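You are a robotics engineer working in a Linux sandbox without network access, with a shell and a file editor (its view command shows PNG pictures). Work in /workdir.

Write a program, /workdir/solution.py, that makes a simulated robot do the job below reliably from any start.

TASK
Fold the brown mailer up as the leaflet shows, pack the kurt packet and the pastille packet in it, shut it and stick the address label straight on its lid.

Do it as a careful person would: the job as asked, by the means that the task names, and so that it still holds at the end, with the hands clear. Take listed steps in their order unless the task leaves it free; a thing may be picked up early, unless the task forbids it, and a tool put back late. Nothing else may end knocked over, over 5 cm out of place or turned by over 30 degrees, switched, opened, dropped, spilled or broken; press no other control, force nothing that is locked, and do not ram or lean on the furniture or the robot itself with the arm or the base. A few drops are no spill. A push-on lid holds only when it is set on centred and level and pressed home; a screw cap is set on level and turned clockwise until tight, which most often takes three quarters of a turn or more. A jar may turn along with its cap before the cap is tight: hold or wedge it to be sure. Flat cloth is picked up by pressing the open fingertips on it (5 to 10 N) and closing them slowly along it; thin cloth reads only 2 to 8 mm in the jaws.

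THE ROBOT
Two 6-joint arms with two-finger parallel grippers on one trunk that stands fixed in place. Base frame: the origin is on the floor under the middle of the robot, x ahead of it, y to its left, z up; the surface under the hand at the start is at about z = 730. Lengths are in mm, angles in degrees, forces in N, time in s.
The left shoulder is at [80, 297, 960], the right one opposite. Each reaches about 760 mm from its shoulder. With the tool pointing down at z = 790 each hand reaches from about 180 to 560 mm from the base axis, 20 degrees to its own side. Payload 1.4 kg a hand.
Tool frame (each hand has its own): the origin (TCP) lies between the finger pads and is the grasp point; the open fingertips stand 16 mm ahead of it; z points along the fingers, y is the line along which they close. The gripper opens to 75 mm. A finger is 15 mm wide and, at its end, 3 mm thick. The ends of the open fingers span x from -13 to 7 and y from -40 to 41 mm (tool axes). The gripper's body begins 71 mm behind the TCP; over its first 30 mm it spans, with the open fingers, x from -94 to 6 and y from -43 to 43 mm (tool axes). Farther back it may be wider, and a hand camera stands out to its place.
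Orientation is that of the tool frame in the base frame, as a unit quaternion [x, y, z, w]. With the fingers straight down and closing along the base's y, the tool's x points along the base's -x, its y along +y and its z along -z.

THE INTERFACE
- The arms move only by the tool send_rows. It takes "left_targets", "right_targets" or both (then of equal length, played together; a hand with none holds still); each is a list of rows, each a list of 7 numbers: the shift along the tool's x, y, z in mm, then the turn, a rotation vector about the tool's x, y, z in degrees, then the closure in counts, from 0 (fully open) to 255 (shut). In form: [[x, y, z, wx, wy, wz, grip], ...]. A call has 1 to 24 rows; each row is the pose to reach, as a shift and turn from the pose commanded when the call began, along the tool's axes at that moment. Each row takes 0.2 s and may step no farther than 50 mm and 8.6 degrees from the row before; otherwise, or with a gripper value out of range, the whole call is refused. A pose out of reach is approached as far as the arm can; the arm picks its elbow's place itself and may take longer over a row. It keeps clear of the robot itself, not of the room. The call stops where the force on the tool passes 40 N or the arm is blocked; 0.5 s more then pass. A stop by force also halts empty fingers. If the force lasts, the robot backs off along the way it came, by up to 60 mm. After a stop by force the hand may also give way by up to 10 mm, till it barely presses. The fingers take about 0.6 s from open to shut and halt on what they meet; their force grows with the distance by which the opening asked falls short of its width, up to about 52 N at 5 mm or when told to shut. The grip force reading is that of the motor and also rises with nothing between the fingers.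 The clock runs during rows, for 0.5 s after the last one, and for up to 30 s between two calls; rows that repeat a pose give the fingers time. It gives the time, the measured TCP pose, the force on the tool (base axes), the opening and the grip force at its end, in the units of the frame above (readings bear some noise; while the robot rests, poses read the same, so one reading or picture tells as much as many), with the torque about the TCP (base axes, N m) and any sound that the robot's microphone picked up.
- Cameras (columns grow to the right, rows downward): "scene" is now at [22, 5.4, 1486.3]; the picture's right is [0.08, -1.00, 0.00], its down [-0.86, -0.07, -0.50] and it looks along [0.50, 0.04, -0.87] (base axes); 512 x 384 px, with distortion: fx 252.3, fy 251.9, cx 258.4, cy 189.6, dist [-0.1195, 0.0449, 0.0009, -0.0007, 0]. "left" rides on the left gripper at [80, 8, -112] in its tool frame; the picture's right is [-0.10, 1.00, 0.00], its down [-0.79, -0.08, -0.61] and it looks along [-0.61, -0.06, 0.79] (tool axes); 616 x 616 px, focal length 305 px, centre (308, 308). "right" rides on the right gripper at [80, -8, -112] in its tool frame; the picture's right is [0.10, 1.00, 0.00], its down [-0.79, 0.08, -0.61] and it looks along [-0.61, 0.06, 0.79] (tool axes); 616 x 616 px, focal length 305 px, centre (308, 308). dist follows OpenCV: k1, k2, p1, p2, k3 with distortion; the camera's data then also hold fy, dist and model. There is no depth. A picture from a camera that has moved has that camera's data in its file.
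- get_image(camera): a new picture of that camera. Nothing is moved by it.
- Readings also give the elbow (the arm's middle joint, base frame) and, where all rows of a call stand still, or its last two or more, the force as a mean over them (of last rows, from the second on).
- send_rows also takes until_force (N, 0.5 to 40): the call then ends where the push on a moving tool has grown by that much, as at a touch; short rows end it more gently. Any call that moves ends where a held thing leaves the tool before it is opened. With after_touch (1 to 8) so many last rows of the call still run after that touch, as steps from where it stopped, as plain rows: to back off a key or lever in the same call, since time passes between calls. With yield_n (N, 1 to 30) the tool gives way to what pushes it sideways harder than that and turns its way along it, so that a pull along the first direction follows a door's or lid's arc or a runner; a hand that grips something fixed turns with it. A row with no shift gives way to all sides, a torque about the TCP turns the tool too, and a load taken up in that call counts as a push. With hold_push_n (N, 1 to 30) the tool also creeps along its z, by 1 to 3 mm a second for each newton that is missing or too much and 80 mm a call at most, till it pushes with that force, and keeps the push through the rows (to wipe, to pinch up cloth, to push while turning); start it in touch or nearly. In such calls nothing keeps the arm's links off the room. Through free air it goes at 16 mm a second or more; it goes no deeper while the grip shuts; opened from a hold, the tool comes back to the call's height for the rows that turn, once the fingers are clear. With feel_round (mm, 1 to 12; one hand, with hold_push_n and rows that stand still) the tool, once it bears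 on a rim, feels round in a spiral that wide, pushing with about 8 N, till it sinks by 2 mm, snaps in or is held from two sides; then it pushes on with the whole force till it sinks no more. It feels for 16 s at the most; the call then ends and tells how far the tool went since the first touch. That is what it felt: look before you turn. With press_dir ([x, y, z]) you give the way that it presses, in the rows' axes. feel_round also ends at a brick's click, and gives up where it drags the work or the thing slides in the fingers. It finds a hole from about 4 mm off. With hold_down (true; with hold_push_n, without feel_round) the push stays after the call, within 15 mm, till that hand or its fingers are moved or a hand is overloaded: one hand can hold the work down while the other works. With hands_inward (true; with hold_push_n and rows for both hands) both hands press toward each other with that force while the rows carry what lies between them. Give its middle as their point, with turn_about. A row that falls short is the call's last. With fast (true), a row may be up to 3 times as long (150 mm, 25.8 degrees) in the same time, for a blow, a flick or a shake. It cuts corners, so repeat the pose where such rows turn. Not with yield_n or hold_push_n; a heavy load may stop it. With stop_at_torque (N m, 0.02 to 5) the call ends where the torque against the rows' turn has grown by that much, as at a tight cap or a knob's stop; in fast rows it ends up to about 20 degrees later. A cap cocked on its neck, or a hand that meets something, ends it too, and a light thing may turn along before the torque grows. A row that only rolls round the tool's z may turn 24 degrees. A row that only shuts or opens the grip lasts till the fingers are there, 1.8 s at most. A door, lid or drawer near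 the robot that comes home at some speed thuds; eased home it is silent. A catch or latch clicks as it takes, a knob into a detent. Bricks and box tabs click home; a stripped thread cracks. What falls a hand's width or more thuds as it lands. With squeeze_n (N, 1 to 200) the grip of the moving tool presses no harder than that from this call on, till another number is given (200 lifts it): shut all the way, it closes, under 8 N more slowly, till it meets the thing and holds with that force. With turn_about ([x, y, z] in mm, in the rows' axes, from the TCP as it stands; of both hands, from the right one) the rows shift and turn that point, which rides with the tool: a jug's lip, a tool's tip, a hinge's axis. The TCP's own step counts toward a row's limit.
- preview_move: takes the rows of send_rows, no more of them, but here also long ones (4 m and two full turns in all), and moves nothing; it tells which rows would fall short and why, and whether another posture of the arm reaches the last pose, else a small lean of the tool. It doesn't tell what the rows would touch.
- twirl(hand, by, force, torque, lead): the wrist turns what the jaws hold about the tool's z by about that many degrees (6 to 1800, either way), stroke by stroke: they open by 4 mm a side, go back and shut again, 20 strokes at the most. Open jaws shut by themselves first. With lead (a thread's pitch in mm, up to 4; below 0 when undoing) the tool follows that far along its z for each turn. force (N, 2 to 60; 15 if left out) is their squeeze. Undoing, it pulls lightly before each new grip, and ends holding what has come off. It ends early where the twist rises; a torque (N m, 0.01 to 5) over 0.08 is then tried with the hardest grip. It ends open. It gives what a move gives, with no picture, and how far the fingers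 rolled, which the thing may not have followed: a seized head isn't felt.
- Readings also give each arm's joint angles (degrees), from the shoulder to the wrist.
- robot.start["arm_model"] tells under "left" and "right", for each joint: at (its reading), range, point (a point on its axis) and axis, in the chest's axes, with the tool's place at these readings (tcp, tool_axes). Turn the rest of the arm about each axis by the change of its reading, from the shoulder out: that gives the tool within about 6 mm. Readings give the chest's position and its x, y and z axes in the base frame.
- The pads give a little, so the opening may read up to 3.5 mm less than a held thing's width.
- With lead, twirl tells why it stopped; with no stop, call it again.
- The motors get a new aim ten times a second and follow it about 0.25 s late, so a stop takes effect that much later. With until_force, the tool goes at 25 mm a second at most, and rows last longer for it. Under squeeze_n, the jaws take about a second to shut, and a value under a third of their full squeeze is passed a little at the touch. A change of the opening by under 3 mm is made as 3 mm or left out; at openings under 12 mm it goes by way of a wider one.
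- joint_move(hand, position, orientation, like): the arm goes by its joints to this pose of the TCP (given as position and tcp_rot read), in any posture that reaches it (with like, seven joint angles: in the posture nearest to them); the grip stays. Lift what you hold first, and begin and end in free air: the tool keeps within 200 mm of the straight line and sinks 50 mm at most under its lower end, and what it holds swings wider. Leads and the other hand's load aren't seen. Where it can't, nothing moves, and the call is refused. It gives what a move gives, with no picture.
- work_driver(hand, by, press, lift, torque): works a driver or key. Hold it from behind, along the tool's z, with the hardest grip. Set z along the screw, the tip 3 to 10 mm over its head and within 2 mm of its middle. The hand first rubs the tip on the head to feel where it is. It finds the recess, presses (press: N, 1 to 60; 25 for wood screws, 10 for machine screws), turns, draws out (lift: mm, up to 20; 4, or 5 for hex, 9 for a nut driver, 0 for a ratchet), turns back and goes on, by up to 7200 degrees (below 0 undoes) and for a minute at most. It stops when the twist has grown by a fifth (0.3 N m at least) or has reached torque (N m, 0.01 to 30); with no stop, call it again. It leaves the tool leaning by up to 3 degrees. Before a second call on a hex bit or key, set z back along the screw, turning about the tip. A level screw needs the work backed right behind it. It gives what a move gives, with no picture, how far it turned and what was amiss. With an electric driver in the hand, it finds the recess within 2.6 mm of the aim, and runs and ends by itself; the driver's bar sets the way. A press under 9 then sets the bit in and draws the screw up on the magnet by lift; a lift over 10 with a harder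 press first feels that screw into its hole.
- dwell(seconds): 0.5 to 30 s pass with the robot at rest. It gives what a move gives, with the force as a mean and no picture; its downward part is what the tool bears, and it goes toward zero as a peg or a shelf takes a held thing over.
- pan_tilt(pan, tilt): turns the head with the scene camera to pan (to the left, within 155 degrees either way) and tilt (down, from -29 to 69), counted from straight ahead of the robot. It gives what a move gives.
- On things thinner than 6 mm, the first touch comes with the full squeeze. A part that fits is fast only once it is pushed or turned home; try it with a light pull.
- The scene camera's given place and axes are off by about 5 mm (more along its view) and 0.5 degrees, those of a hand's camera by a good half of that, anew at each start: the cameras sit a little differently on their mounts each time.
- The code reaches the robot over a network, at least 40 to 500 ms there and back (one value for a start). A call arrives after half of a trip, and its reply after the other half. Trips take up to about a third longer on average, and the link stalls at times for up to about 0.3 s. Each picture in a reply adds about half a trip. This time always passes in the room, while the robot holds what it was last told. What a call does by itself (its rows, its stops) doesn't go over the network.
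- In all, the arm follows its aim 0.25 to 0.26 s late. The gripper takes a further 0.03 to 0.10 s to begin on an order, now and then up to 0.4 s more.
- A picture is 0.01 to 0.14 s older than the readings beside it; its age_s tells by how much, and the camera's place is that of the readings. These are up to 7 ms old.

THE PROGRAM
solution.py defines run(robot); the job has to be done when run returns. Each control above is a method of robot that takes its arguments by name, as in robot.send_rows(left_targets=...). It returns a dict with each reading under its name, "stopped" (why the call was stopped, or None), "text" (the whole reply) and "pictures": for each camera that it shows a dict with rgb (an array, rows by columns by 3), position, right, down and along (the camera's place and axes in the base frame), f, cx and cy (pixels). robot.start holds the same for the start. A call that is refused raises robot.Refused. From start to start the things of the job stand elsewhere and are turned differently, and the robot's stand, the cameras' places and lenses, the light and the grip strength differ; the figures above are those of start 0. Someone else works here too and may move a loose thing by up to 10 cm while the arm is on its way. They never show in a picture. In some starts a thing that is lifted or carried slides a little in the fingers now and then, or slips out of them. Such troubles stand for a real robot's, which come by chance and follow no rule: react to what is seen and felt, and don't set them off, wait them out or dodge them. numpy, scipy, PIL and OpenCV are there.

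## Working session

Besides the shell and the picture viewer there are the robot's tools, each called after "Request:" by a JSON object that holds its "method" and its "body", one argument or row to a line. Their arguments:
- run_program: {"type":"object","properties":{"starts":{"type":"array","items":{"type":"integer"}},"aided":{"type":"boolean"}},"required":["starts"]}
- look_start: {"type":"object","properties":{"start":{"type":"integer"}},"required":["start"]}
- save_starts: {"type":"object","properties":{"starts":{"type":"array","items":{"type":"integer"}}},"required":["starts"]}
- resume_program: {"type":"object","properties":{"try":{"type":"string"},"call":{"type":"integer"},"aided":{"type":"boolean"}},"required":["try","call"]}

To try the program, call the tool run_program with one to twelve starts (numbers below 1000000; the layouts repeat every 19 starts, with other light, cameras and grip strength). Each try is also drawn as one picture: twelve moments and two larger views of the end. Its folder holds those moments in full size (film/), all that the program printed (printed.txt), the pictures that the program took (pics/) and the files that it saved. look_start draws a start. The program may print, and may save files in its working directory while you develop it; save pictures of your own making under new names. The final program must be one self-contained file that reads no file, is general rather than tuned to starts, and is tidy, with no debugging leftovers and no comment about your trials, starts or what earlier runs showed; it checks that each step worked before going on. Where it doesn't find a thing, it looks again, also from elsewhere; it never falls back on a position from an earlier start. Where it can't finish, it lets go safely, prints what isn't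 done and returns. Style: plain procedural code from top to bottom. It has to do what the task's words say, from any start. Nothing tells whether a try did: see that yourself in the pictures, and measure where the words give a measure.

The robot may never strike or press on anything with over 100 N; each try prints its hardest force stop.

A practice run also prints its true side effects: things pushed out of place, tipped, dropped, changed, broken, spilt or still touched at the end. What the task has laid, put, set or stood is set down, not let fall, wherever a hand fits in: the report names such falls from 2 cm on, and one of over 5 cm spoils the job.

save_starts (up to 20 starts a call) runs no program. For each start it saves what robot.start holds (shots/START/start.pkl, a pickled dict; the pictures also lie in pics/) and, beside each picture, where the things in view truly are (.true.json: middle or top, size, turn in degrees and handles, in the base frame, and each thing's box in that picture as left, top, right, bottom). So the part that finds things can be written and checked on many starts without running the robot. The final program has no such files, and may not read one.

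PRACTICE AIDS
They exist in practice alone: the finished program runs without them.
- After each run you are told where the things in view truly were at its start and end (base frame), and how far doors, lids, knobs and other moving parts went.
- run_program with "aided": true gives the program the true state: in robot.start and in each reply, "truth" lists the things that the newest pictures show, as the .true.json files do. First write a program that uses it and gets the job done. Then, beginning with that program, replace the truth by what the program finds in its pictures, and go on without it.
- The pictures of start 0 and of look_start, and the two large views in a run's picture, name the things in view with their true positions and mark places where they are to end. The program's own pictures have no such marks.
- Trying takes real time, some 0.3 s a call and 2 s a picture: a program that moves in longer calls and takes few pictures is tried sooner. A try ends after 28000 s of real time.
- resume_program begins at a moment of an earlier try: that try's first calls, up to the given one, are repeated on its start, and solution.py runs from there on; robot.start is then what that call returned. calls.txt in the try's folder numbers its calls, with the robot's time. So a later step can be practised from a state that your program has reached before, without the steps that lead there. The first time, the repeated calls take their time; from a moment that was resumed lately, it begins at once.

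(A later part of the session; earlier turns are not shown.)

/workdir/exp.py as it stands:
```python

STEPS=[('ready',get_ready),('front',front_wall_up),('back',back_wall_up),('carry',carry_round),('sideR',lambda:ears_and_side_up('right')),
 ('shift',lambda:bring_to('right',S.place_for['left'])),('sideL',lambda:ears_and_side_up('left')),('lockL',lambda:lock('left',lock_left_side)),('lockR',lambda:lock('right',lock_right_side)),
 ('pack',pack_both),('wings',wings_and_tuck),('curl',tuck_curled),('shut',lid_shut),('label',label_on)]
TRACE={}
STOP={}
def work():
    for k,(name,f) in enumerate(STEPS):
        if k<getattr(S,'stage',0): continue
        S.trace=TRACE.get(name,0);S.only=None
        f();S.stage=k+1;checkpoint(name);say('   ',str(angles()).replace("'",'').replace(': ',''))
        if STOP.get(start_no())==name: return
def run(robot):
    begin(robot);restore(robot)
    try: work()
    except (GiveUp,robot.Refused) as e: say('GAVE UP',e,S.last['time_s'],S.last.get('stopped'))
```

```bash
cd /workdir; wc -l src/*.py exp.py; cat mk.sh; cat v/mock.py
```

```text
   403 src/a_arm.py
    84 src/b_model.py
   165 src/c_see.py
   179 src/d_calib.py
   150 src/dev.py
   108 src/e_things.py
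   295 src/f_drag.py
   413 src/g_fold.py
   172 src/h_pack.py
    89 src/i_label.py
    83 src/j_run.py
    16 exp.py
  2157 total
cd /workdir; cat src/[a-y]_*.py src/dev.py ${1:-exp.py} > solution.py; python3 -m py_compile solution.py
# smoke test: runs solution.py against an ideal robot that shows stale pictures; catches crashes only
import sys,pickle,numpy as np,os,copy
start=sys.argv[1];t0=float(sys.argv[2]) if len(sys.argv)>2 else 0
os.makedirs(f'/tmp/mock_start{start}',exist_ok=True);os.chdir(f'/tmp/mock_start{start}');os.system('rm -f log.txt')
G={};exec(compile(open('/workdir/solution.py').read(),'solution.py','exec'),G);S=G['S']
class R:
    class Refused(Exception): pass
    def __init__(s):
        s.start=pickle.load(open(f'/workdir/shots/{int(start)%19}/start.pkl','rb'));s.start['time_s']=t0;s.start.setdefault('truth',[]);s.t=t0;s.n=0;s.pics=0;s.T=None
    def reply(s):
        r=dict(s.start);r.update(text='click click',stopped=None,time_s=round(s.t,1));s.n+=1
        for h,T in s.T.items():
            r[h+'_joint angles']=np.insert(G['plain_joints'](h,T),2,0).tolist();r[h+'_gripper_width']=s.w[h]
        return r
    def init(s):
        if s.T is None: s.T={h:S.arm[h].sent for h in G['SIDE']};s.w={h:S.arm[h].opening for h in G['SIDE']}
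    def send_rows(s,left_targets=None,right_targets=None,**o):
        s.init()
        for h,rows in(('left',left_targets),('right',right_targets)):
            if rows:
                assert len(rows)<=24;r=np.array(rows[-1],float);s.T[h]=s.T[h]@G['pose'](r[:3],G['turn'](r[3:6]));s.w[h]=max(51 if o.get('squeeze_n')==25 or (s.w[h]==51 and r[6]==255) else 3,75*(1-r[6]/255));n=len(rows)
        s.t+=.2*n+.7;return s.reply()
    def get_image(s,camera):
        s.init();s.t+=.15;s.pics+=1;p=dict(s.start['pictures'][camera])
        if camera!='scene':
            C=s.T[camera]@S.mount[camera];p.update(position=C[:3,3],right=C[:3,0],down=C[:3,1],along=C[:3,2])
        return {'pictures':{camera:p}}
    def joint_move(s,**k): s.t+=1.2;return s.reply()
    def dwell(s,seconds): s.init();s.t+=seconds;return s.reply()
    def pan_tilt(s,**k): s.t+=1;return s.reply()
def fit(views,guesses,spread):
    b=dict(guesses[0])
    if spread.get('x')==20: b.update({n:b[n]+.9*G['wrap'](g-b[n]) for n,g in zip(G['PLACE'],S.first_place)} if np.abs(G['wrap'](G['place_of'](b)-S.first_place)).max()<40 else {})
    return b,1.0
G['fit_mailer']=fit
LAY=pickle.load(open('/workdir/v/layouts.pkl','rb'))[int(start)%19]
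def cal(poses):
    if not getattr(S,'box',None): S.box=G['flat_blank'](*LAY['brown mailer']['centre'][:2],LAY['brown mailer']['yaw'])
    S.overview=G['overview']()
    for k,pair in enumerate(zip(*map(poses,G['SIDE']))): G['fly']({h:G['route'](h,p,R,opening=75,over=730+(0 if k else 150))+[G['way'](p,R,hold=1)] for h,(p,R) in zip(G['SIDE'],pair)})
    G['overview']()
G['calibrate_on_blank']=cal
import itertools;cnt=itertools.count()
G['redness_inside']=lambda:np.full(900,(0,-1,1)[min(next(cnt),2)])
G['true_box']=lambda:dict(S.box)
_ft=G['find_thing']
def ft(view,name,floor=730,near=None):
    if name in getattr(S,'things',{}) and S.things[name]: return S.things[name]
    t=pickle.load(open('/workdir/v/layouts.pkl','rb'))[int(start)%19][name.replace('label','address label')]
    return G['SimpleNamespace'](top=np.r_[t['centre'][:2],730+G['LOOKS'][name].height],yaw=t['yaw'])
G['find_thing']=ft
G['truth']=lambda _t=G['truth']:{**{n:{'centre':[0,0,0],'yaw':0} for n in G['PACKETS']},**_t()}  # clicks
G['checkpoint']=lambda name:G['say']('GRAZE ---- done',name,S.last['time_s'])
r=R();G['run'](r);print('mock ok: %.0f s, %d calls, %d pictures'%(r.t-t0,r.n,r.pics));os.system('grep -aE "beyond|GAVE|GRAZE" log.txt | head -%s'%os.environ.get('N',8))
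```

```bash
cd /workdir; cat exp.py src/dev.py src/a_arm.py
```

```text
STEPS=[('ready',get_ready),('front',front_wall_up),('back',back_wall_up),('carry',carry_round),('sideR',lambda:ears_and_side_up('right')),
 ('shift',lambda:bring_to('right',S.place_for['left'])),('sideL',lambda:ears_and_side_up('left')),('lockL',lambda:lock('left',lock_left_side)),('lockR',lambda:lock('right',lock_right_side)),
 ('pack',pack_both),('wings',wings_and_tuck),('curl',tuck_curled),('shut',lid_shut),('label',label_on)]
TRACE={}
STOP={}
def work():
    for k,(name,f) in enumerate(STEPS):
        if k<getattr(S,'stage',0): continue
        S.trace=TRACE.get(name,0);S.only=None
        f();S.stage=k+1;checkpoint(name);say('   ',str(angles()).replace("'",'').replace(': ',''))
        if STOP.get(start_no())==name: return
def run(robot):
    begin(robot);restore(robot)
    try: work()
    except (GiveUp,robot.Refused) as e: say('GAVE UP',e,S.last['time_s'],S.last.get('stopped'))

# ---- development helpers
import os,re,pickle,time
np.set_printoptions(precision=1,suppress=True,linewidth=220)
def say(*a):
    open('log.txt','a').write(' '.join(str(x) for x in a)+'\n')
def note(r):
    extra=[l for l in r['text'].split('\n') if l.strip() and not l.startswith(('time_s','left_','right_','chest','head','stops so','left joints allow','right joints allow'))]
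    if extra: say('  TEXT',r['time_s'],[e[:230] for e in extra])
    if r.get('sound') or r.get('sounds'): say('  SOUND',r.get('sound'),r.get('sounds'))
    if 'truth' in r: S.truth=r['truth']
    record(r)
def start_no():
    m=re.search(r'start(\d+)',os.getcwd());return int(m.group(1)) if m else None
def truth(): return {t['name'].replace('brown mailer ',''):t for t in getattr(S,'truth',None) or S.robot.start.get('truth',[])}
def snap(c):
    r=S.robot.get_image(camera=c)
    if 'truth' in r: S.truth=r['truth']
    return r['pictures'][c]
def M(*p): return apply(S.M,p)
def Md(*d): return S.M[:3,:3]@np.array(d,float)
def true_frame():
    m=truth()['brown mailer'];S.M=pose([m['centre'][0],m['centre'][1],730],rz(m['yaw']))
SHORT={'front wall':'F','back wall':'B','lid':'lid','tuck flap':'tuck'}
for _s in('left','right'):
    for _a,_b in(('front ear','fe'),('back ear','be'),('outer wall','o'),('wall top','t'),('inner wall','i'),('lid wing','w')): SHORT[_s+' '+_a]=_b+_s[0].upper()
def angles(): return {SHORT.get(k,k):round(v['now']) for k,v in truth().items() if abs(v.get('now',0))>1}
def rep(h,tag=''):
    m=truth().get('brown mailer',{})
    say(tag,h[0],'t',S.last['time_s'],'at',apply(inverse(S.M),where(h)),'dq',true_joints(h)-S.arm[h].aim,'F',S.M[:3,:3].T@S.last[h+'_ft_force'],'w',width(h),m.get('centre'),m.get('yaw'),m.get('tilt'),str(angles()).replace("'",''))
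def checkpoint(name):
    d={k:v for k,v in vars(S).items() if k not in('robot','views','rounds','overview','fits','found','rec')};d['last']={k:v for k,v in S.last.items() if k!='pictures'}
    pickle.dump(d,open(f'/workdir/ck/{start_no()}_{S.last["time_s"]:.1f}.pkl','wb'));say('CHECKPOINT',name,S.last['time_s'])
def restore(robot):
    import glob
    t=robot.start['time_s']
    if t<0.5: return False
    fs=glob.glob(f'/workdir/ck/{start_no()}_*.pkl');f=min(fs,key=lambda f:(round(abs(float(f.rsplit('_',1)[1][:-4])-t),1),-os.path.getmtime(f)))
    vars(S).update(pickle.load(open(f,'rb')));S.robot=robot;say('RESTORED',f,t);return True
LONG={'front wall':'front','back wall':'back','lid':'lid','tuck flap':'tuck'}
for _s in('left','right'):
    for _a,_b in(('front ear','front ear'),('back ear','back ear'),('outer wall','outer'),('wall top','top'),('inner wall','inner'),('lid wing','wing')): LONG[_s+' '+_a]=_s+' '+_b
def true_box():
    t=truth();b=dict(getattr(S,'box',None) or flat_blank(0,0,0));m=t.get('brown mailer')
    if m: b.update(x=m['centre'][0],y=m['centre'][1],yaw=m['yaw'])
    b.update({LONG[k]:v['now'] for k,v in t.items() if k in LONG});return b
def draw_fit(view,box,camera=None,size=400):
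    camera=camera_pose(view) if camera is None else camera;im=view.rgb.copy();k=3 if view.name=='scene' else 1
    if hasattr(view,'kind'): im[view.kind==0]=im[view.kind==0]//2+[0,0,70]
    e=find_edges(view,camera,box,3) if hasattr(view,'kind') else None
    im=cv2.resize(im,None,fx=k,fy=k,interpolation=cv2.INTER_CUBIC)
    for T,slab in zip(frames(box).values(),SLABS): cv2.polylines(im,[np.rint(((pixels(view,camera,apply(T,slab.mean(0)))+.5)*k-.5).clip(-4000,4000)).astype(np.int32)],True,(255,255,0),1)
    if e:
        for p in e.uv: cv2.circle(im,tuple(np.rint((p+.5)*k-.5).astype(int).tolist()),2,(0,255,0),-1)
    if k==3:
        u,v=((pixels(view,camera,vec(box['x']+30,box['y'],760)))*3).astype(int);u=np.clip(u,308,1228);v=np.clip(v,308,844);im=im[v-308:v+308,u-308:u+308]
    else: im=im[::-1,::-1]
    return cv2.resize(im,(size,size),interpolation=cv2.INTER_AREA)
def sheet(ims,path,cols=4):
    ims=list(ims)+[ims[0]*0]*(-len(ims)%cols);cv2.imwrite(path,np.vstack([np.hstack(ims[i:i+cols]) for i in range(0,len(ims),cols)])[...,::-1])
def seen(views,spread,share):
    t=true_box();S.nlook=getattr(S,'nlook',0)+1
    say('  LOOK',S.nlook,'t%.0f'%S.last['time_s'],'share %.2f'%share,' '.join('%s %.0f(%.0f)'%(n,S.box[n],t[n]) for n in spread))
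    sheet([draw_fit(v,S.box) for v in views],'look%02d.jpg'%S.nlook,len(views))
    pickle.dump(([SimpleNamespace(**{k:x for k,x in vars(v).items() if k not in('red','light','kind')}) for v in views],S.err,S.mount,S.box,t,spread),open('look%02d.pkl'%S.nlook,'wb'))
_move=move
def rel(h): return apply(inverse(frames(S.box)['base']),where(h))
def brief(tag=''):
    m=truth().get('brown mailer',{});B=inverse(frames(S.box)['base'])
    if getattr(S,'slip',0) and m:
        TB=inverse(frames(true_box())['base']);say('    ',tag,*['%s on%s off%s F%s'%(h[0],apply(TB,where(h)).round().astype(int),(where(h)-stay(h).p).round().astype(int),np.round(S.last[h+'_ft_force']).astype(int)) for h in S.moved],m['centre'],m['yaw']);return
    say('   ',tag,'t%.1f'%S.last['time_s'],*['%s aim%s off%s w%.0f'%(h[0],apply(B,stay(h).p).round().astype(int),(B[:3,:3]@(where(h)-stay(h).p)).round().astype(int),width(h))+(' f%s'%(B[:3,:3]@S.last[h+'_ft_force']).round().astype(int) if getattr(S,'forces',0) else '') for h in S.moved[:1]],'box',apply(B,m.get('centre',[0,0,0])).round().astype(int),'%.0f'%wrap(m.get('yaw',0)-S.box['yaw']),' '.join('%s%d'%(k,v) for k,v in sorted(angles().items()) if not getattr(S,'only',None) or re.search(S.only,k)))
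def move(ways,**o):
    k=getattr(S,'trace',0);S.moved=list(ways)
    if not k or o.get('until_force'): return _move(ways,**o)
    ways={h:[SimpleNamespace(**{**vars(w),'hold':0}) for w in(W if isinstance(W,list) else[W]) for _ in range(w.hold+1)] for h,W in ways.items()}
    for i in range(0,max(map(len,ways.values())),k):
        try: _move({h:W[i:i+k] for h,W in ways.items() if W[i:i+k]},**o)
        finally: both('') if getattr(S,'both',0) else brief('row%d'%(i+k))
def get_picture(name): return snap(name)

def friction_reading(h,q):
    T,P,axes=chain(h,q);J=np.linalg.inv(np.hstack([np.cross(axes,T[:3,3]-P)/1000,axes]))[:3]*STIFFNESS*np.radians(PLAY)
    return np.linalg.norm(J@np.array(np.meshgrid(*[[-1,1]]*6)).reshape(6,-1),axis=0).max()
def card_points(box):
    out=[];names=[]
    for (n,p),T in zip(PANELS.items(),frames(box).values()):
        lo,hi=p.outline.min(0),p.outline.max(0);g=np.mgrid[lo[0]:hi[0]:4,lo[1]:hi[1]:4].reshape(2,-1).T
        g=np.array([q for q in g if cv2.pointPolygonTest(p.outline.astype(np.float32),tuple(map(float,q)),False)>=0])
        out.append(apply(T,np.insert(g,2,1.5,axis=1)));names+=[n]*len(g)
    return np.vstack(out),names
def graze(routes,tag,least=6,first=0):
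    if not hasattr(S,'box'): return
    P,names=card_points(S.box);tree=cKDTree(P);bodies={}
    for h,W in routes.items():
        worst=(99,);prev=S.arm[h]
        for i,arm in enumerate(plan_rows(h,W if isinstance(W,list) else [W])):
            for t in(.5,1):
                B=balls(h,prev.aim+(arm.aim-prev.aim)*t,arm.opening)[first:];d,k=tree.query(B[:,:3]);d=d-B[:,3];j=d.argmin()
                g=gap_to_stand(h,balls(h,prev.aim+(arm.aim-prev.aim)*t,arm.opening))-8
                if g<worst[0]: worst=(round(g),'row',i,'stand')
                if d[j]<worst[0]: worst=(round(d[j]),'row',i,'ball',int(j+first),names[k[j]])
            prev=arm
        if worst[0]<least: say('  GRAZE',tag,'t%.0f'%S.last['time_s'],h,*worst)
if 'mock' in os.getcwd():
    _fly=fly;_go=go
    def fly(routes): graze(routes,'fly');_fly(routes)
    def go(ways,**o):
        if not o.get('fast'): graze(ways,'move',4,6)
        for h,W in ways.items():
            rows=plan_rows(h,W if isinstance(W,list) else [W]);w=max((friction_reading(h,a.aim),i) for i,a in enumerate(rows))
            if w[0]>24: say('  GRAZE friction t%.0f'%S.last['time_s'],sys._getframe(3).f_code.co_name,h,round(w[0]),rows[w[1]].aim.round())
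        r=_go(ways,**o);g=gap_between(*[balls(h,S.arm[h].aim,S.arm[h].opening) for h in SIDE])
        if g<15: say('  GRAZE arms t%.0f'%S.last['time_s'],round(g),*[rel(h).round() for h in SIDE])
        return r

def fine(h,tag):
    b=true_box();B=inverse(frames(b)['base']);tip=apply(B@frames(b)[h+' inner'],(ACROSS[h]*231.5,33,1.5));z=B[:3,:3]@tool_pose(h,true_joints(h))[:3,2]
    say('    ',tag,h[0],'t%.1f'%S.last['time_s'],'o%.1f t%.1f i%.1f F%.1f B%.1f'%tuple(b[n] for n in(h+' outer',h+' top',h+' inner','front','back')),'tab x%.1f z%.1f'%(abs(tip[0]),tip[2]),'tip',apply(B,where(h)).round().astype(int),'tilt %.0f'%np.degrees(np.arcsin(z[0]*ACROSS[h])),'w%.1f g%.0f'%(width(h),S.last[h+'_gripper_force']),'boxtilt',truth().get('brown mailer',{}).get('tilt'))
def both(tag):
    b=true_box();B=inverse(frames(b)['base'])
    say('    ',tag,'t%.1f'%S.last['time_s'],'B%.1f lid%.1f tuck%.1f wL%.1f wR%.1f'%tuple(b[n] for n in('back','lid','tuck','left wing','right wing')),'box',place_of(b),truth().get('brown mailer',{}).get('centre',[0]*3)[2],truth().get('brown mailer',{}).get('tilt'),*['%s%s off%s rot%s f%s'%(h[0],apply(B,where(h)).round().astype(int),(B[:3,:3]@(where(h)-stay(h).p)).round().astype(int),(B[:3,:3]@turn_of(tool_pose(h,true_joints(h))[:3,:3]@stay(h).R.T)).round().astype(int),(B[:3,:3]@S.last[h+'_ft_force']).round().astype(int)) for h in S.moved])

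def lab(tag):
    if 'mock' in os.getcwd(): return
    if tag not in('pinched','peeled','over','laid','left go','end'): return
    V=[take_view(n) for n in(('left','scene') if tag in('over','laid') else ('right','scene') if tag in('pinched','peeled') else ('scene',) if tag=='left go' else ('left','right','scene'))]
    pickle.dump(([SimpleNamespace(**{k:x for k,x in vars(v).items() if k not in('red','light','kind')}) for v in V],S.err,S.mount,S.box,truth(),None),open('lab_%s.pkl'%tag,'wb'))
    t=truth().get('address label',{});b=true_box();B=inverse(frames(b)['base']);f=truth().get('label feeder',{})
    say('    LAB',tag,'t%.1f'%S.last['time_s'],t.get('centre'),t.get('yaw'),t.get('tilt'),'on box',apply(B,t.get('centre',[0,0,0])).round(),'%.0f'%wrap(t.get('yaw',0)-b['yaw']),'tip',where('right').round(),(where('right')-stay('right').p).round(),'w%.1f'%width('right'),'f',np.round(S.last['right_ft_force']),'feeder',f.get('centre'),'lid%.1f'%b['lid'],place_of(b))
def profile(tag):
    if 'mock' in os.getcwd(): return
    views=[take_view(n) for n in('scene','left','right')];b,sh=fit_mailer(views,S.box,{'x':5,'y':5,'yaw':3,'lid':8,'tuck':15});t=true_box()
    say('    PROFILE',tag,'share %.2f'%sh,*['%s %.0f(%.0f)'%(n,b[n],t[n]) for n in('x','y','yaw','lid','tuck')])

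import sys
def set_gauge():
    if truth().get('brown mailer'): S.gauge=frames(true_box())['base']@inverse(frames(S.box)['base']);say('gauge',place_of(S.box),place_of(true_box()))
def record(r):
    S.rec=r
_go0=go
def go(ways,**o):
    ok=_go0(ways,**o);m=truth().get('brown mailer')
    if not m or not hasattr(S,'box') or not S.box: return ok
    f=sys._getframe(1)
    while f.f_code.co_name in('move','go','fly'): f=f.f_back
    B=inverse(frames(true_box())['base'])@getattr(S,'gauge',np.eye(4));A=angles();old=getattr(S,'old_angles',{});S.old_angles=A
    I=lambda v:','.join('%d'%round(x) for x in v)
    open('trace.txt','a').write('%.1f %s%s %s box %s,%d,%d %s\n'%(S.last['time_s'],f.f_code.co_name,'' if ok else ' STOP',' '.join('%s %s o%s f%s w%d'%(h[0].upper(),I(apply(B,where(h))),I(B[:3,:3]@(where(h)-stay(h).p)),I(B[:3,:3]@S.last[h+'_ft_force']),width(h)) for h in ways),I(m['centre']),m['yaw'],m.get('tilt',0),' '.join('%s%d'%(k,A.get(k,0)) for k in sorted(set(A)|set(old)) if abs(A.get(k,0)-old.get(k,0))>0)))
    return ok
"""Folds the brown mailer, packs the two packets, shuts it and sticks the label on its lid."""
from types import SimpleNamespace

import cv2
import numpy as np
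from scipy.ndimage import map_coordinates
from scipy.optimize import least_squares
from scipy.spatial import cKDTree
from scipy.spatial.transform import Rotation as Rot

S = SimpleNamespace()  # what the program knows of the robot and the room
TABLE = 730.0
UP = np.array([0.0, 0.0, 1.0])


class GiveUp(Exception):
    """A step could not be done."""


class Stopped(GiveUp):
    """The robot ended a move by itself."""


# ---------------------------------------------------------------- geometry

def vec(*v):
    return np.array(v, float)


def unit(v):
    return np.asarray(v, float) / np.linalg.norm(v)


def sin(a):
    return np.sin(np.radians(a))


def cos(a):
    return np.cos(np.radians(a))


def wrap(a, period=360.0):
    return (a + period / 2) % period - period / 2


def rx(a):
    c, s = cos(a), sin(a)
    return np.array([[1, 0, 0], [0, c, -s], [0, s, c]])


def ry(a):
    c, s = cos(a), sin(a)
    return np.array([[c, 0, s], [0, 1, 0], [-s, 0, c]])


def rz(a):
    c, s = cos(a), sin(a)
    return np.array([[c, -s, 0], [s, c, 0], [0, 0, 1]])


def turn(rotvec):
    return Rot.from_rotvec(np.array(rotvec, float), degrees=True).as_matrix()


def turn_of(R):
    return Rot.from_matrix(R).as_rotvec(degrees=True)


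def pose(p, R):
    T = np.eye(4)
    T[:3, :3], T[:3, 3] = R, p
    return T


def inverse(T):
    return pose(-T[:3, :3].T @ T[:3, 3], T[:3, :3].T)


def apply(T, P):
    return np.asarray(P, float) @ T[:3, :3].T + T[:3, 3]


def nudge(x, pivot=(0, 0, 0)):
    """A small turn x[:3] about the pivot, then a shift x[3:]."""
    R = turn(x[:3])
    return pose(pivot - R @ pivot + x[3:6], R)


def tool(z, y):
    """The tool's axes with the fingers along z, closing as nearly along y as can be."""
    z = unit(z)
    y = unit(y - z * (z @ y))
    return np.column_stack([np.cross(y, z), y, z])


def robust_fit(residuals, x, scales, plain):
    """Gauss-Newton steps that discount misses beyond each scale in turn, but for the last few, plain, ones."""
    for scale in scales:
        r = residuals(x)
        J = np.column_stack([(residuals(x + d) - r) / 0.01 for d in 0.01 * np.eye(len(x))])
        step = np.zeros(len(x))
        for _ in range(6):
            weight = 1 / (1 + ((r + J @ step) / scale) ** 2)
            weight[len(r) - plain:] = 1
            step = -np.linalg.solve((J.T * weight) @ J + 1e-9 * np.eye(len(x)), (J.T * weight) @ r)
        x = x + step
    return x


DOWN = tool([0, 0, -1], [0, 1, 0])


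# ---------------------------------------------------------------- the arms

SIDE = {'left': 1.0, 'right': -1.0}
OTHER = {'left': 'right', 'right': 'left'}
Q_LOW, Q_HIGH = vec(-148, -88, 22, -88, 2, -118), vec(173, 118, 175, 88, 178, 118)
UPPER_ARM, FOREARM, ELBOW_SET, WRIST = 264.0, 245.0, 60.0, 74.0
HAND, HAND_MASS = vec(44.2, 0, 166.4), vec(26, 0, 76)
PLAY = vec(0.35, 1.28, 1.02, 0.95, 0.95, 0.85)  # degrees by which friction holds a joint back
SAG = vec(0, 0.17, 0.22, 0, 0.15, 0)
STIFFNESS = vec(80, 80, 80, 10, 10, 10)  # N m per radian
FLEX = 0.08  # the gears give by this much more, unseen by the readings
DROOP = 0.00056  # degrees for each kg mm
TIP = vec(4.5, 0, 16)


def shoulder(h):
    return vec(60, 300 * SIDE[h], 960)


def chain(h, q):
    """The tool's pose as the robot reckons it, and a point on and the direction of each axis."""
    s = SIDE[h]
    R1 = rz(-s * q[0])
    R2 = R1 @ ry(q[1])
    R3 = R2 @ ry(q[2])
    R4 = R3 @ ry(q[3])
    R5 = R4 @ rx(-s * (q[4] - 90))
    R6 = R5 @ rz(-s * q[5])
    P = np.cumsum([shoulder(h), R1[:, 0] * 20, R2[:, 2] * UPPER_ARM, R3 @ [-ELBOW_SET, 0, FOREARM],
                   R4[:, 2] * WRIST, np.zeros(3)], axis=0)
    axes = np.array([-s * UP, R1[:, 1], R1[:, 1], R1[:, 1], -s * R4[:, 0], -s * R5[:, 2]])
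    return pose(P[5] + R6 @ HAND, R6), P, axes


def plain_joints(h, T):
    """The joint angles that give this pose by the robot's own reckoning."""
    s, R = SIDE[h], T[:3, :3]
    w = T[:3, 3] - R @ HAND - shoulder(h)
    heading = np.degrees(np.arctan2(w[1], w[0]))
    M = rz(-heading) @ R
    side = -np.degrees(np.arcsin(np.clip(M[1, 2], -1, 1)))
    pitch = np.degrees(np.arctan2(M[0, 2], M[2, 2])) % 360
    N = (ry(pitch) @ rx(side)).T @ M
    roll = np.degrees(np.arctan2(N[1, 0], N[0, 0]))
    r, z = np.hypot(w[0], w[1]) - 20 - WRIST * sin(pitch), w[2] - WRIST * cos(pitch)
    fore = np.hypot(FOREARM, ELBOW_SET)
    bend = np.arccos(np.clip((r * r + z * z - UPPER_ARM ** 2 - fore ** 2) / (2 * UPPER_ARM * fore), -1, 1))
    q2 = np.degrees(np.arctan2(r, z) - np.arctan2(fore * np.sin(bend), UPPER_ARM + fore * np.cos(bend)))
    q3 = np.degrees(bend + np.arctan2(ELBOW_SET, FOREARM))
    return vec(-s * heading, q2, q3, pitch - q2 - q3, 90 - s * side, -s * roll)


def droop(q):
    """Degrees by which the arm's own weight bends its gears."""
    elbow = UPPER_ARM * sin(q[1])
    wrist = FOREARM * sin(q[1] + q[2]) - ELBOW_SET * cos(q[1] + q[2])
    beyond = 2.1 * wrist + 145 * sin(q[1] + q[2] + q[3])
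    pitch = q[1] + q[2] + q[3]
    hand = rx(90 - q[4]) @ rz(-q[5]) @ HAND_MASS
    levers = np.cross([(0, 1, 0), (-1, 0, 0), rx(90 - q[4]) @ -UP], [hand + WRIST * UP, hand, hand]) @ vec(sin(pitch), 0, -cos(pitch))
    return DROOP * np.r_[0, 3.3 * elbow + beyond, beyond, 10 * levers]


def tool_pose(h, q, err=None):
    """Where the tool truly is at these readings; err holds the joints' and the mount's errors."""
    err = S.err[h] if err is None else err
    return nudge(err[6:12], shoulder(h)) @ chain(h, q + droop(q) + err[:6])[0]


def joints_for(h, p, R, point=TIP):
    """The readings at which that point of the tool truly is at p, with the axes R."""
    err = S.err[h]
    q = plain_joints(h, inverse(nudge(err[6:12], shoulder(h))) @ pose(p - R @ point, R)) - err[:6]
    return q - droop(q - droop(q))


def joint_margin(q):
    return min((q - Q_LOW).min(), (Q_HIGH - q).min())


def margin_of(h, w):
    return joint_margin(joints_for(h, w.p, w.R, TIP if w.point is None else w.point))


def joints(h):
    return np.delete(np.array(S.last[h + '_joint angles'], float), 2)


def give(h, arm):
    """Degrees by which each motor has to lead so that the tool bears the wanted force."""
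    T, P, axes = chain(h, arm.aim + S.err[h][:6])
    return np.degrees(np.cross(axes, apply(T, arm.point) - P) @ arm.force / 1000 / STIFFNESS)


def true_joints(h):
    return joints(h) - FLEX * give(h, S.arm[h])


def where(h, point=None):
    return apply(tool_pose(h, true_joints(h)), S.arm[h].point if point is None else point)


def width(h):
    return S.last[h + '_gripper_width']


def counts(opening):
    return int(np.clip(round(255 * (1 - opening / 75)), 0, 255))


def balls(h, q, opening):
    """Balls (x, y, z, radius) that stand for the fingers (the first six), the hand and the forearm."""
    T, P, _ = chain(h, q + droop(q) + S.err[h][:6])
    y = opening / 2
    hand = [(x, s * (y + dy), z, r) for x, dy, z, r in ((4, 1, 13, 3), (-5, 3, -8, 11), (-16, 4, -35, 18)) for s in (1, -1)]
    hand += [(x, 25 * s, -82, 21) for x in (-15, -73) for s in (1, -1)]
    hand += [(-44, 0, -115, 35), (-44, 0, -165, 35), (20, 0, -118, 14), (50, 0, -118, 14), (80, 0, -116, 24)]
    hand = np.array(hand, float)
    arm = [P[4], P[3]] + [P[2] + (P[3] - P[2]) * t for t in (0, 0.25, 0.5, 0.75)]
    middles = apply(nudge(S.err[h][6:12], shoulder(h)), np.vstack([apply(T, hand[:, :3]), arm]))
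    return np.column_stack([middles, np.r_[hand[:, 3], [38] * len(arm)]])


def gap_to_block(B, low, high):
    return (np.linalg.norm(np.maximum(np.maximum(low - B[:, :3], B[:, :3] - high), 0), axis=1) - B[:, 3]).min()


def gap_to_stand(h, B):
    column = gap_to_block(B[:-5], shoulder(h) - (0, 0, 100), shoulder(h) + (0, 0, 40)) - 55
    return min(column, gap_to_block(B, vec(-300, -400, 805), vec(168, 400, 897)))


def gap_between(A, B):
    return (np.linalg.norm(A[:, None, :3] - B[None, :, :3], axis=2) - A[:, None, 3] - B[None, :, 3]).min()


def room(h, p, R, opening=0.0, point=TIP, others=None):
    """Millimetres to spare in this pose: to the joints' ends, the robot's stand, the table, other balls."""
    q = joints_for(h, p, R, point)
    B = balls(h, q, opening)
    spare = [4 * (joint_margin(q) - 3), gap_to_stand(h, B) - 20, 2 * ((B[6:, 2] - B[6:, 3]).min() - TABLE - 8)]
    low = B[B[:, 2] - B[:, 3] < TABLE + 82]
    spare += list(on_map(S.clear, low) - low[:, 3])
    return min(spare if others is None else spare + [gap_between(B, others) - 15])


def lean(heading, angle, roll=0.0):
    """A tool whose top leans by angle toward heading; at roll 0 the camera is on that side too."""
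    return rz(heading + 180) @ ry(-angle) @ rz(roll) @ DOWN


def take_readings_as_aim(h):
    arm = S.arm[h]
    arm.aim, arm.lead, arm.trim, arm.force = joints(h), np.zeros(6), np.zeros(6), np.zeros(3)
    arm.sent = chain(h, arm.aim)[0]


def way(p, R, force=(0, 0, 0), opening=None, point=None, step=30.0, swing=6.0, hold=0):
    """A place for a point of the tool, the force to bear there, and mm and degrees a row."""
    return SimpleNamespace(p=np.array(p, float), R=R, force=np.array(force, float), opening=opening,
                           point=point, step=step, swing=swing, hold=hold)


def plan_rows(h, ways):
    """Aims that lead the soft joints by their friction and by the give under the force."""
    arm, rows = SimpleNamespace(**vars(S.arm[h])), []
    for w in ways:
        arm.point = arm.point if w.point is None else np.array(w.point, float)
        arm.opening = arm.opening if w.opening is None else w.opening
        T = tool_pose(h, arm.aim)
        p0, R0, force0 = apply(T, arm.point), T[:3, :3], arm.force
        swing = turn_of(R0.T @ w.R)
        n = max(1, int(np.ceil(max(np.linalg.norm(w.p - p0) / w.step, np.linalg.norm(swing) / w.swing) - 1e-3)))
        for t in np.minimum(np.arange(1, n + w.hold + 1) / n, 1):
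            q = joints_for(h, p0 + (w.p - p0) * t, R0 @ turn(swing * t), arm.point)
            if joint_margin(q) < 0:
                say('beyond reach', h, w.p, q)
            arm.lead = np.clip(arm.lead + 6 * (q - arm.aim), -PLAY, PLAY)
            arm.aim, arm.force = q, force0 + (w.force - force0) * t
            arm.sent = chain(h, np.clip(q + arm.lead + arm.trim - SAG + (1 + FLEX) * give(h, arm), Q_LOW, Q_HIGH))[0]
            rows.append(SimpleNamespace(**vars(arm)))
    return rows


def go(ways, **options):
    """Moves the hands named in ways together; False if the robot stopped on the way."""
    plans = {h: plan_rows(h, w if isinstance(w, list) else [w]) for h, w in ways.items()}
    longest = 3 if options.get('fast') else 1
    rows = [{h: S.arm[h] for h in plans}]
    for i in range(max(map(len, plans.values()))):
        before, after = rows[-1], {h: plan[min(i, len(plan) - 1)] for h, plan in plans.items()}
        steps = {h: inverse(before[h].sent) @ after[h].sent for h in plans}
        parts = max(max(np.linalg.norm(D[:3, 3]) / 49, np.linalg.norm(turn_of(D[:3, :3])) / 8.4) for D in steps.values())
        parts = max(1, int(np.ceil(parts / longest)))
        for t in np.arange(1, parts + 1) / parts:
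            rows.append({h: SimpleNamespace(**vars(after[h])) for h in plans})
            for h, D in steps.items():
                rows[-1][h].sent = before[h].sent @ pose(D[:3, 3] * t, turn(turn_of(D[:3, :3]) * t))
    for i in range(1, len(rows), 24):
        part, targets = rows[i:i + 24], {}
        for h in plans:
            steps = [inverse(S.arm[h].sent) @ row[h].sent for row in part]
            targets[h + '_targets'] = [D[:3, 3].tolist() + turn_of(D[:3, :3]).tolist() + [counts(row[h].opening)]
                                       for D, row in zip(steps, part)]
        heard(S.robot.send_rows(**targets, **options))
        S.arm.update(part[-1])
        if S.last['stopped']:
            for h in plans:
                take_readings_as_aim(h)
                S.unsure.add(h)
            return False
    return True


def stay(h, **changes):
    """A way that keeps the hand's present aim."""
    arm = S.arm[h]
    T = tool_pose(h, arm.aim)
    return way(apply(T, arm.point), T[:3, :3], **{'force': arm.force, **changes})


def route(h, p, R, opening=None, point=TIP, over=0.0):
    """Long rows through free air: up to the height over, across with each joint turning the short way, down to p."""
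    T = tool_pose(h, S.arm[h].aim)
    start, end = (np.r_[v[:2], max(v[2], over)] for v in (apply(T, point), np.array(p, float)))
    q0, q1 = joints_for(h, start, T[:3, :3], point), joints_for(h, end, R, point)
    swing = np.linalg.norm(turn_of(T[:3, :3].T @ R))
    n = 1 + int(np.ceil(max(np.linalg.norm(end - start) / 70, abs(q1 - q0).max() / 15, swing / 14)))
    ways = [way(start, T[:3, :3], point=point, step=45)] if over > apply(T, point)[2] + 1 else []
    for t in np.interp(np.arange(1, n + 1), [0, 1, n - 1, n], [0, 0.5, n - 1.5, n - 1]) / (n - 1) if n > 2 else (0.5, 1):
        ways.append(way(start + (end - start) * t, tool_pose(h, q0 + (q1 - q0) * t)[:3, :3], opening=opening, point=point,
                        step=120, swing=22))
    return ways + [way(p, R, step=35)]


def fly(routes):
    """Takes hands along routes; one of two waits for the other where they would come too close."""
    if len(routes) == 2:
        bodies = {h: [balls(h, arm.aim, arm.opening) for arm in [S.arm[h]] + plan_rows(h, routes[h])] for h in SIDE}

        def gap(choice):
            late, wait = choice
            A, B = bodies[late][:1] * wait + bodies[late], bodies[OTHER[late]]
            return min(30, *(gap_between(A[min(i, len(A) - 1)], B[min(i, len(B) - 1)]) for i in range(1, max(len(A), len(B))))) - wait / 2

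        late, wait = max(((h, wait) for wait in (0, 2, 4, 7, 11) for h in SIDE), key=gap)
        routes = {**routes, late: [stay(late)] * wait + routes[late]}
    if not go(routes, fast=True):
        raise Stopped('an arm met something on its way')


def settle(*hands, within=1.2):
    """Corrects each joint by its reading till hands that touch nothing are at their aims."""
    for _ in range(3):
        off = [h for h in hands if np.linalg.norm(where(h) - stay(h).p) > within]
        for h in off:
            arm = S.arm[h]
            miss = arm.aim - joints(h)
            miss[abs(miss) < 0.14] = 0
            short = miss * arm.lead > 0.95 * abs(miss) * PLAY
            arm.trim = arm.trim + np.clip(miss, -1, 1) * short
            arm.lead = np.where(miss == 0, arm.lead, np.sign(miss) * PLAY)
        if off:
            go({h: stay(h, hold=1) for h in off})


def anchor(h):
    """After a stop, makes the robot's commanded pose known again; the hand must be in free air."""
    arm = S.arm[h]
    T = chain(h, arm.aim)[0]
    heard(S.robot.joint_move(hand=h, position=T[:3, 3].tolist(), orientation=Rot.from_matrix(T[:3, :3]).as_quat().tolist(),
                             like=np.insert(arm.aim, 2, 0).tolist()))
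    arm.sent, arm.lead, arm.trim = T, np.zeros(6), np.zeros(6)
    S.unsure.discard(h)


def heard(reply):
    S.last = reply
    S.clicks += reply['text'].count('click')
    note(reply)


def begin(robot):
    S.robot, S.last, S.unsure, S.clicks, S.locked, S.rounds = robot, robot.start, set(), 0, set(), []
    S.err = {'left': np.zeros(18), 'right': np.zeros(18), 'scene': np.zeros(6)}
    S.mount = {h: inverse(pose(S.last[h + '_position'], Rot.from_quat(S.last[h + '_tcp_rot']).as_matrix()))
               @ given_pose(S.last['pictures'][h]) for h in SIDE if 'pictures' in S.last and h in S.last['pictures']}
    S.arm = {h: SimpleNamespace(point=TIP, opening=75.0) for h in SIDE}
    for h in SIDE:
        take_readings_as_aim(h)
```

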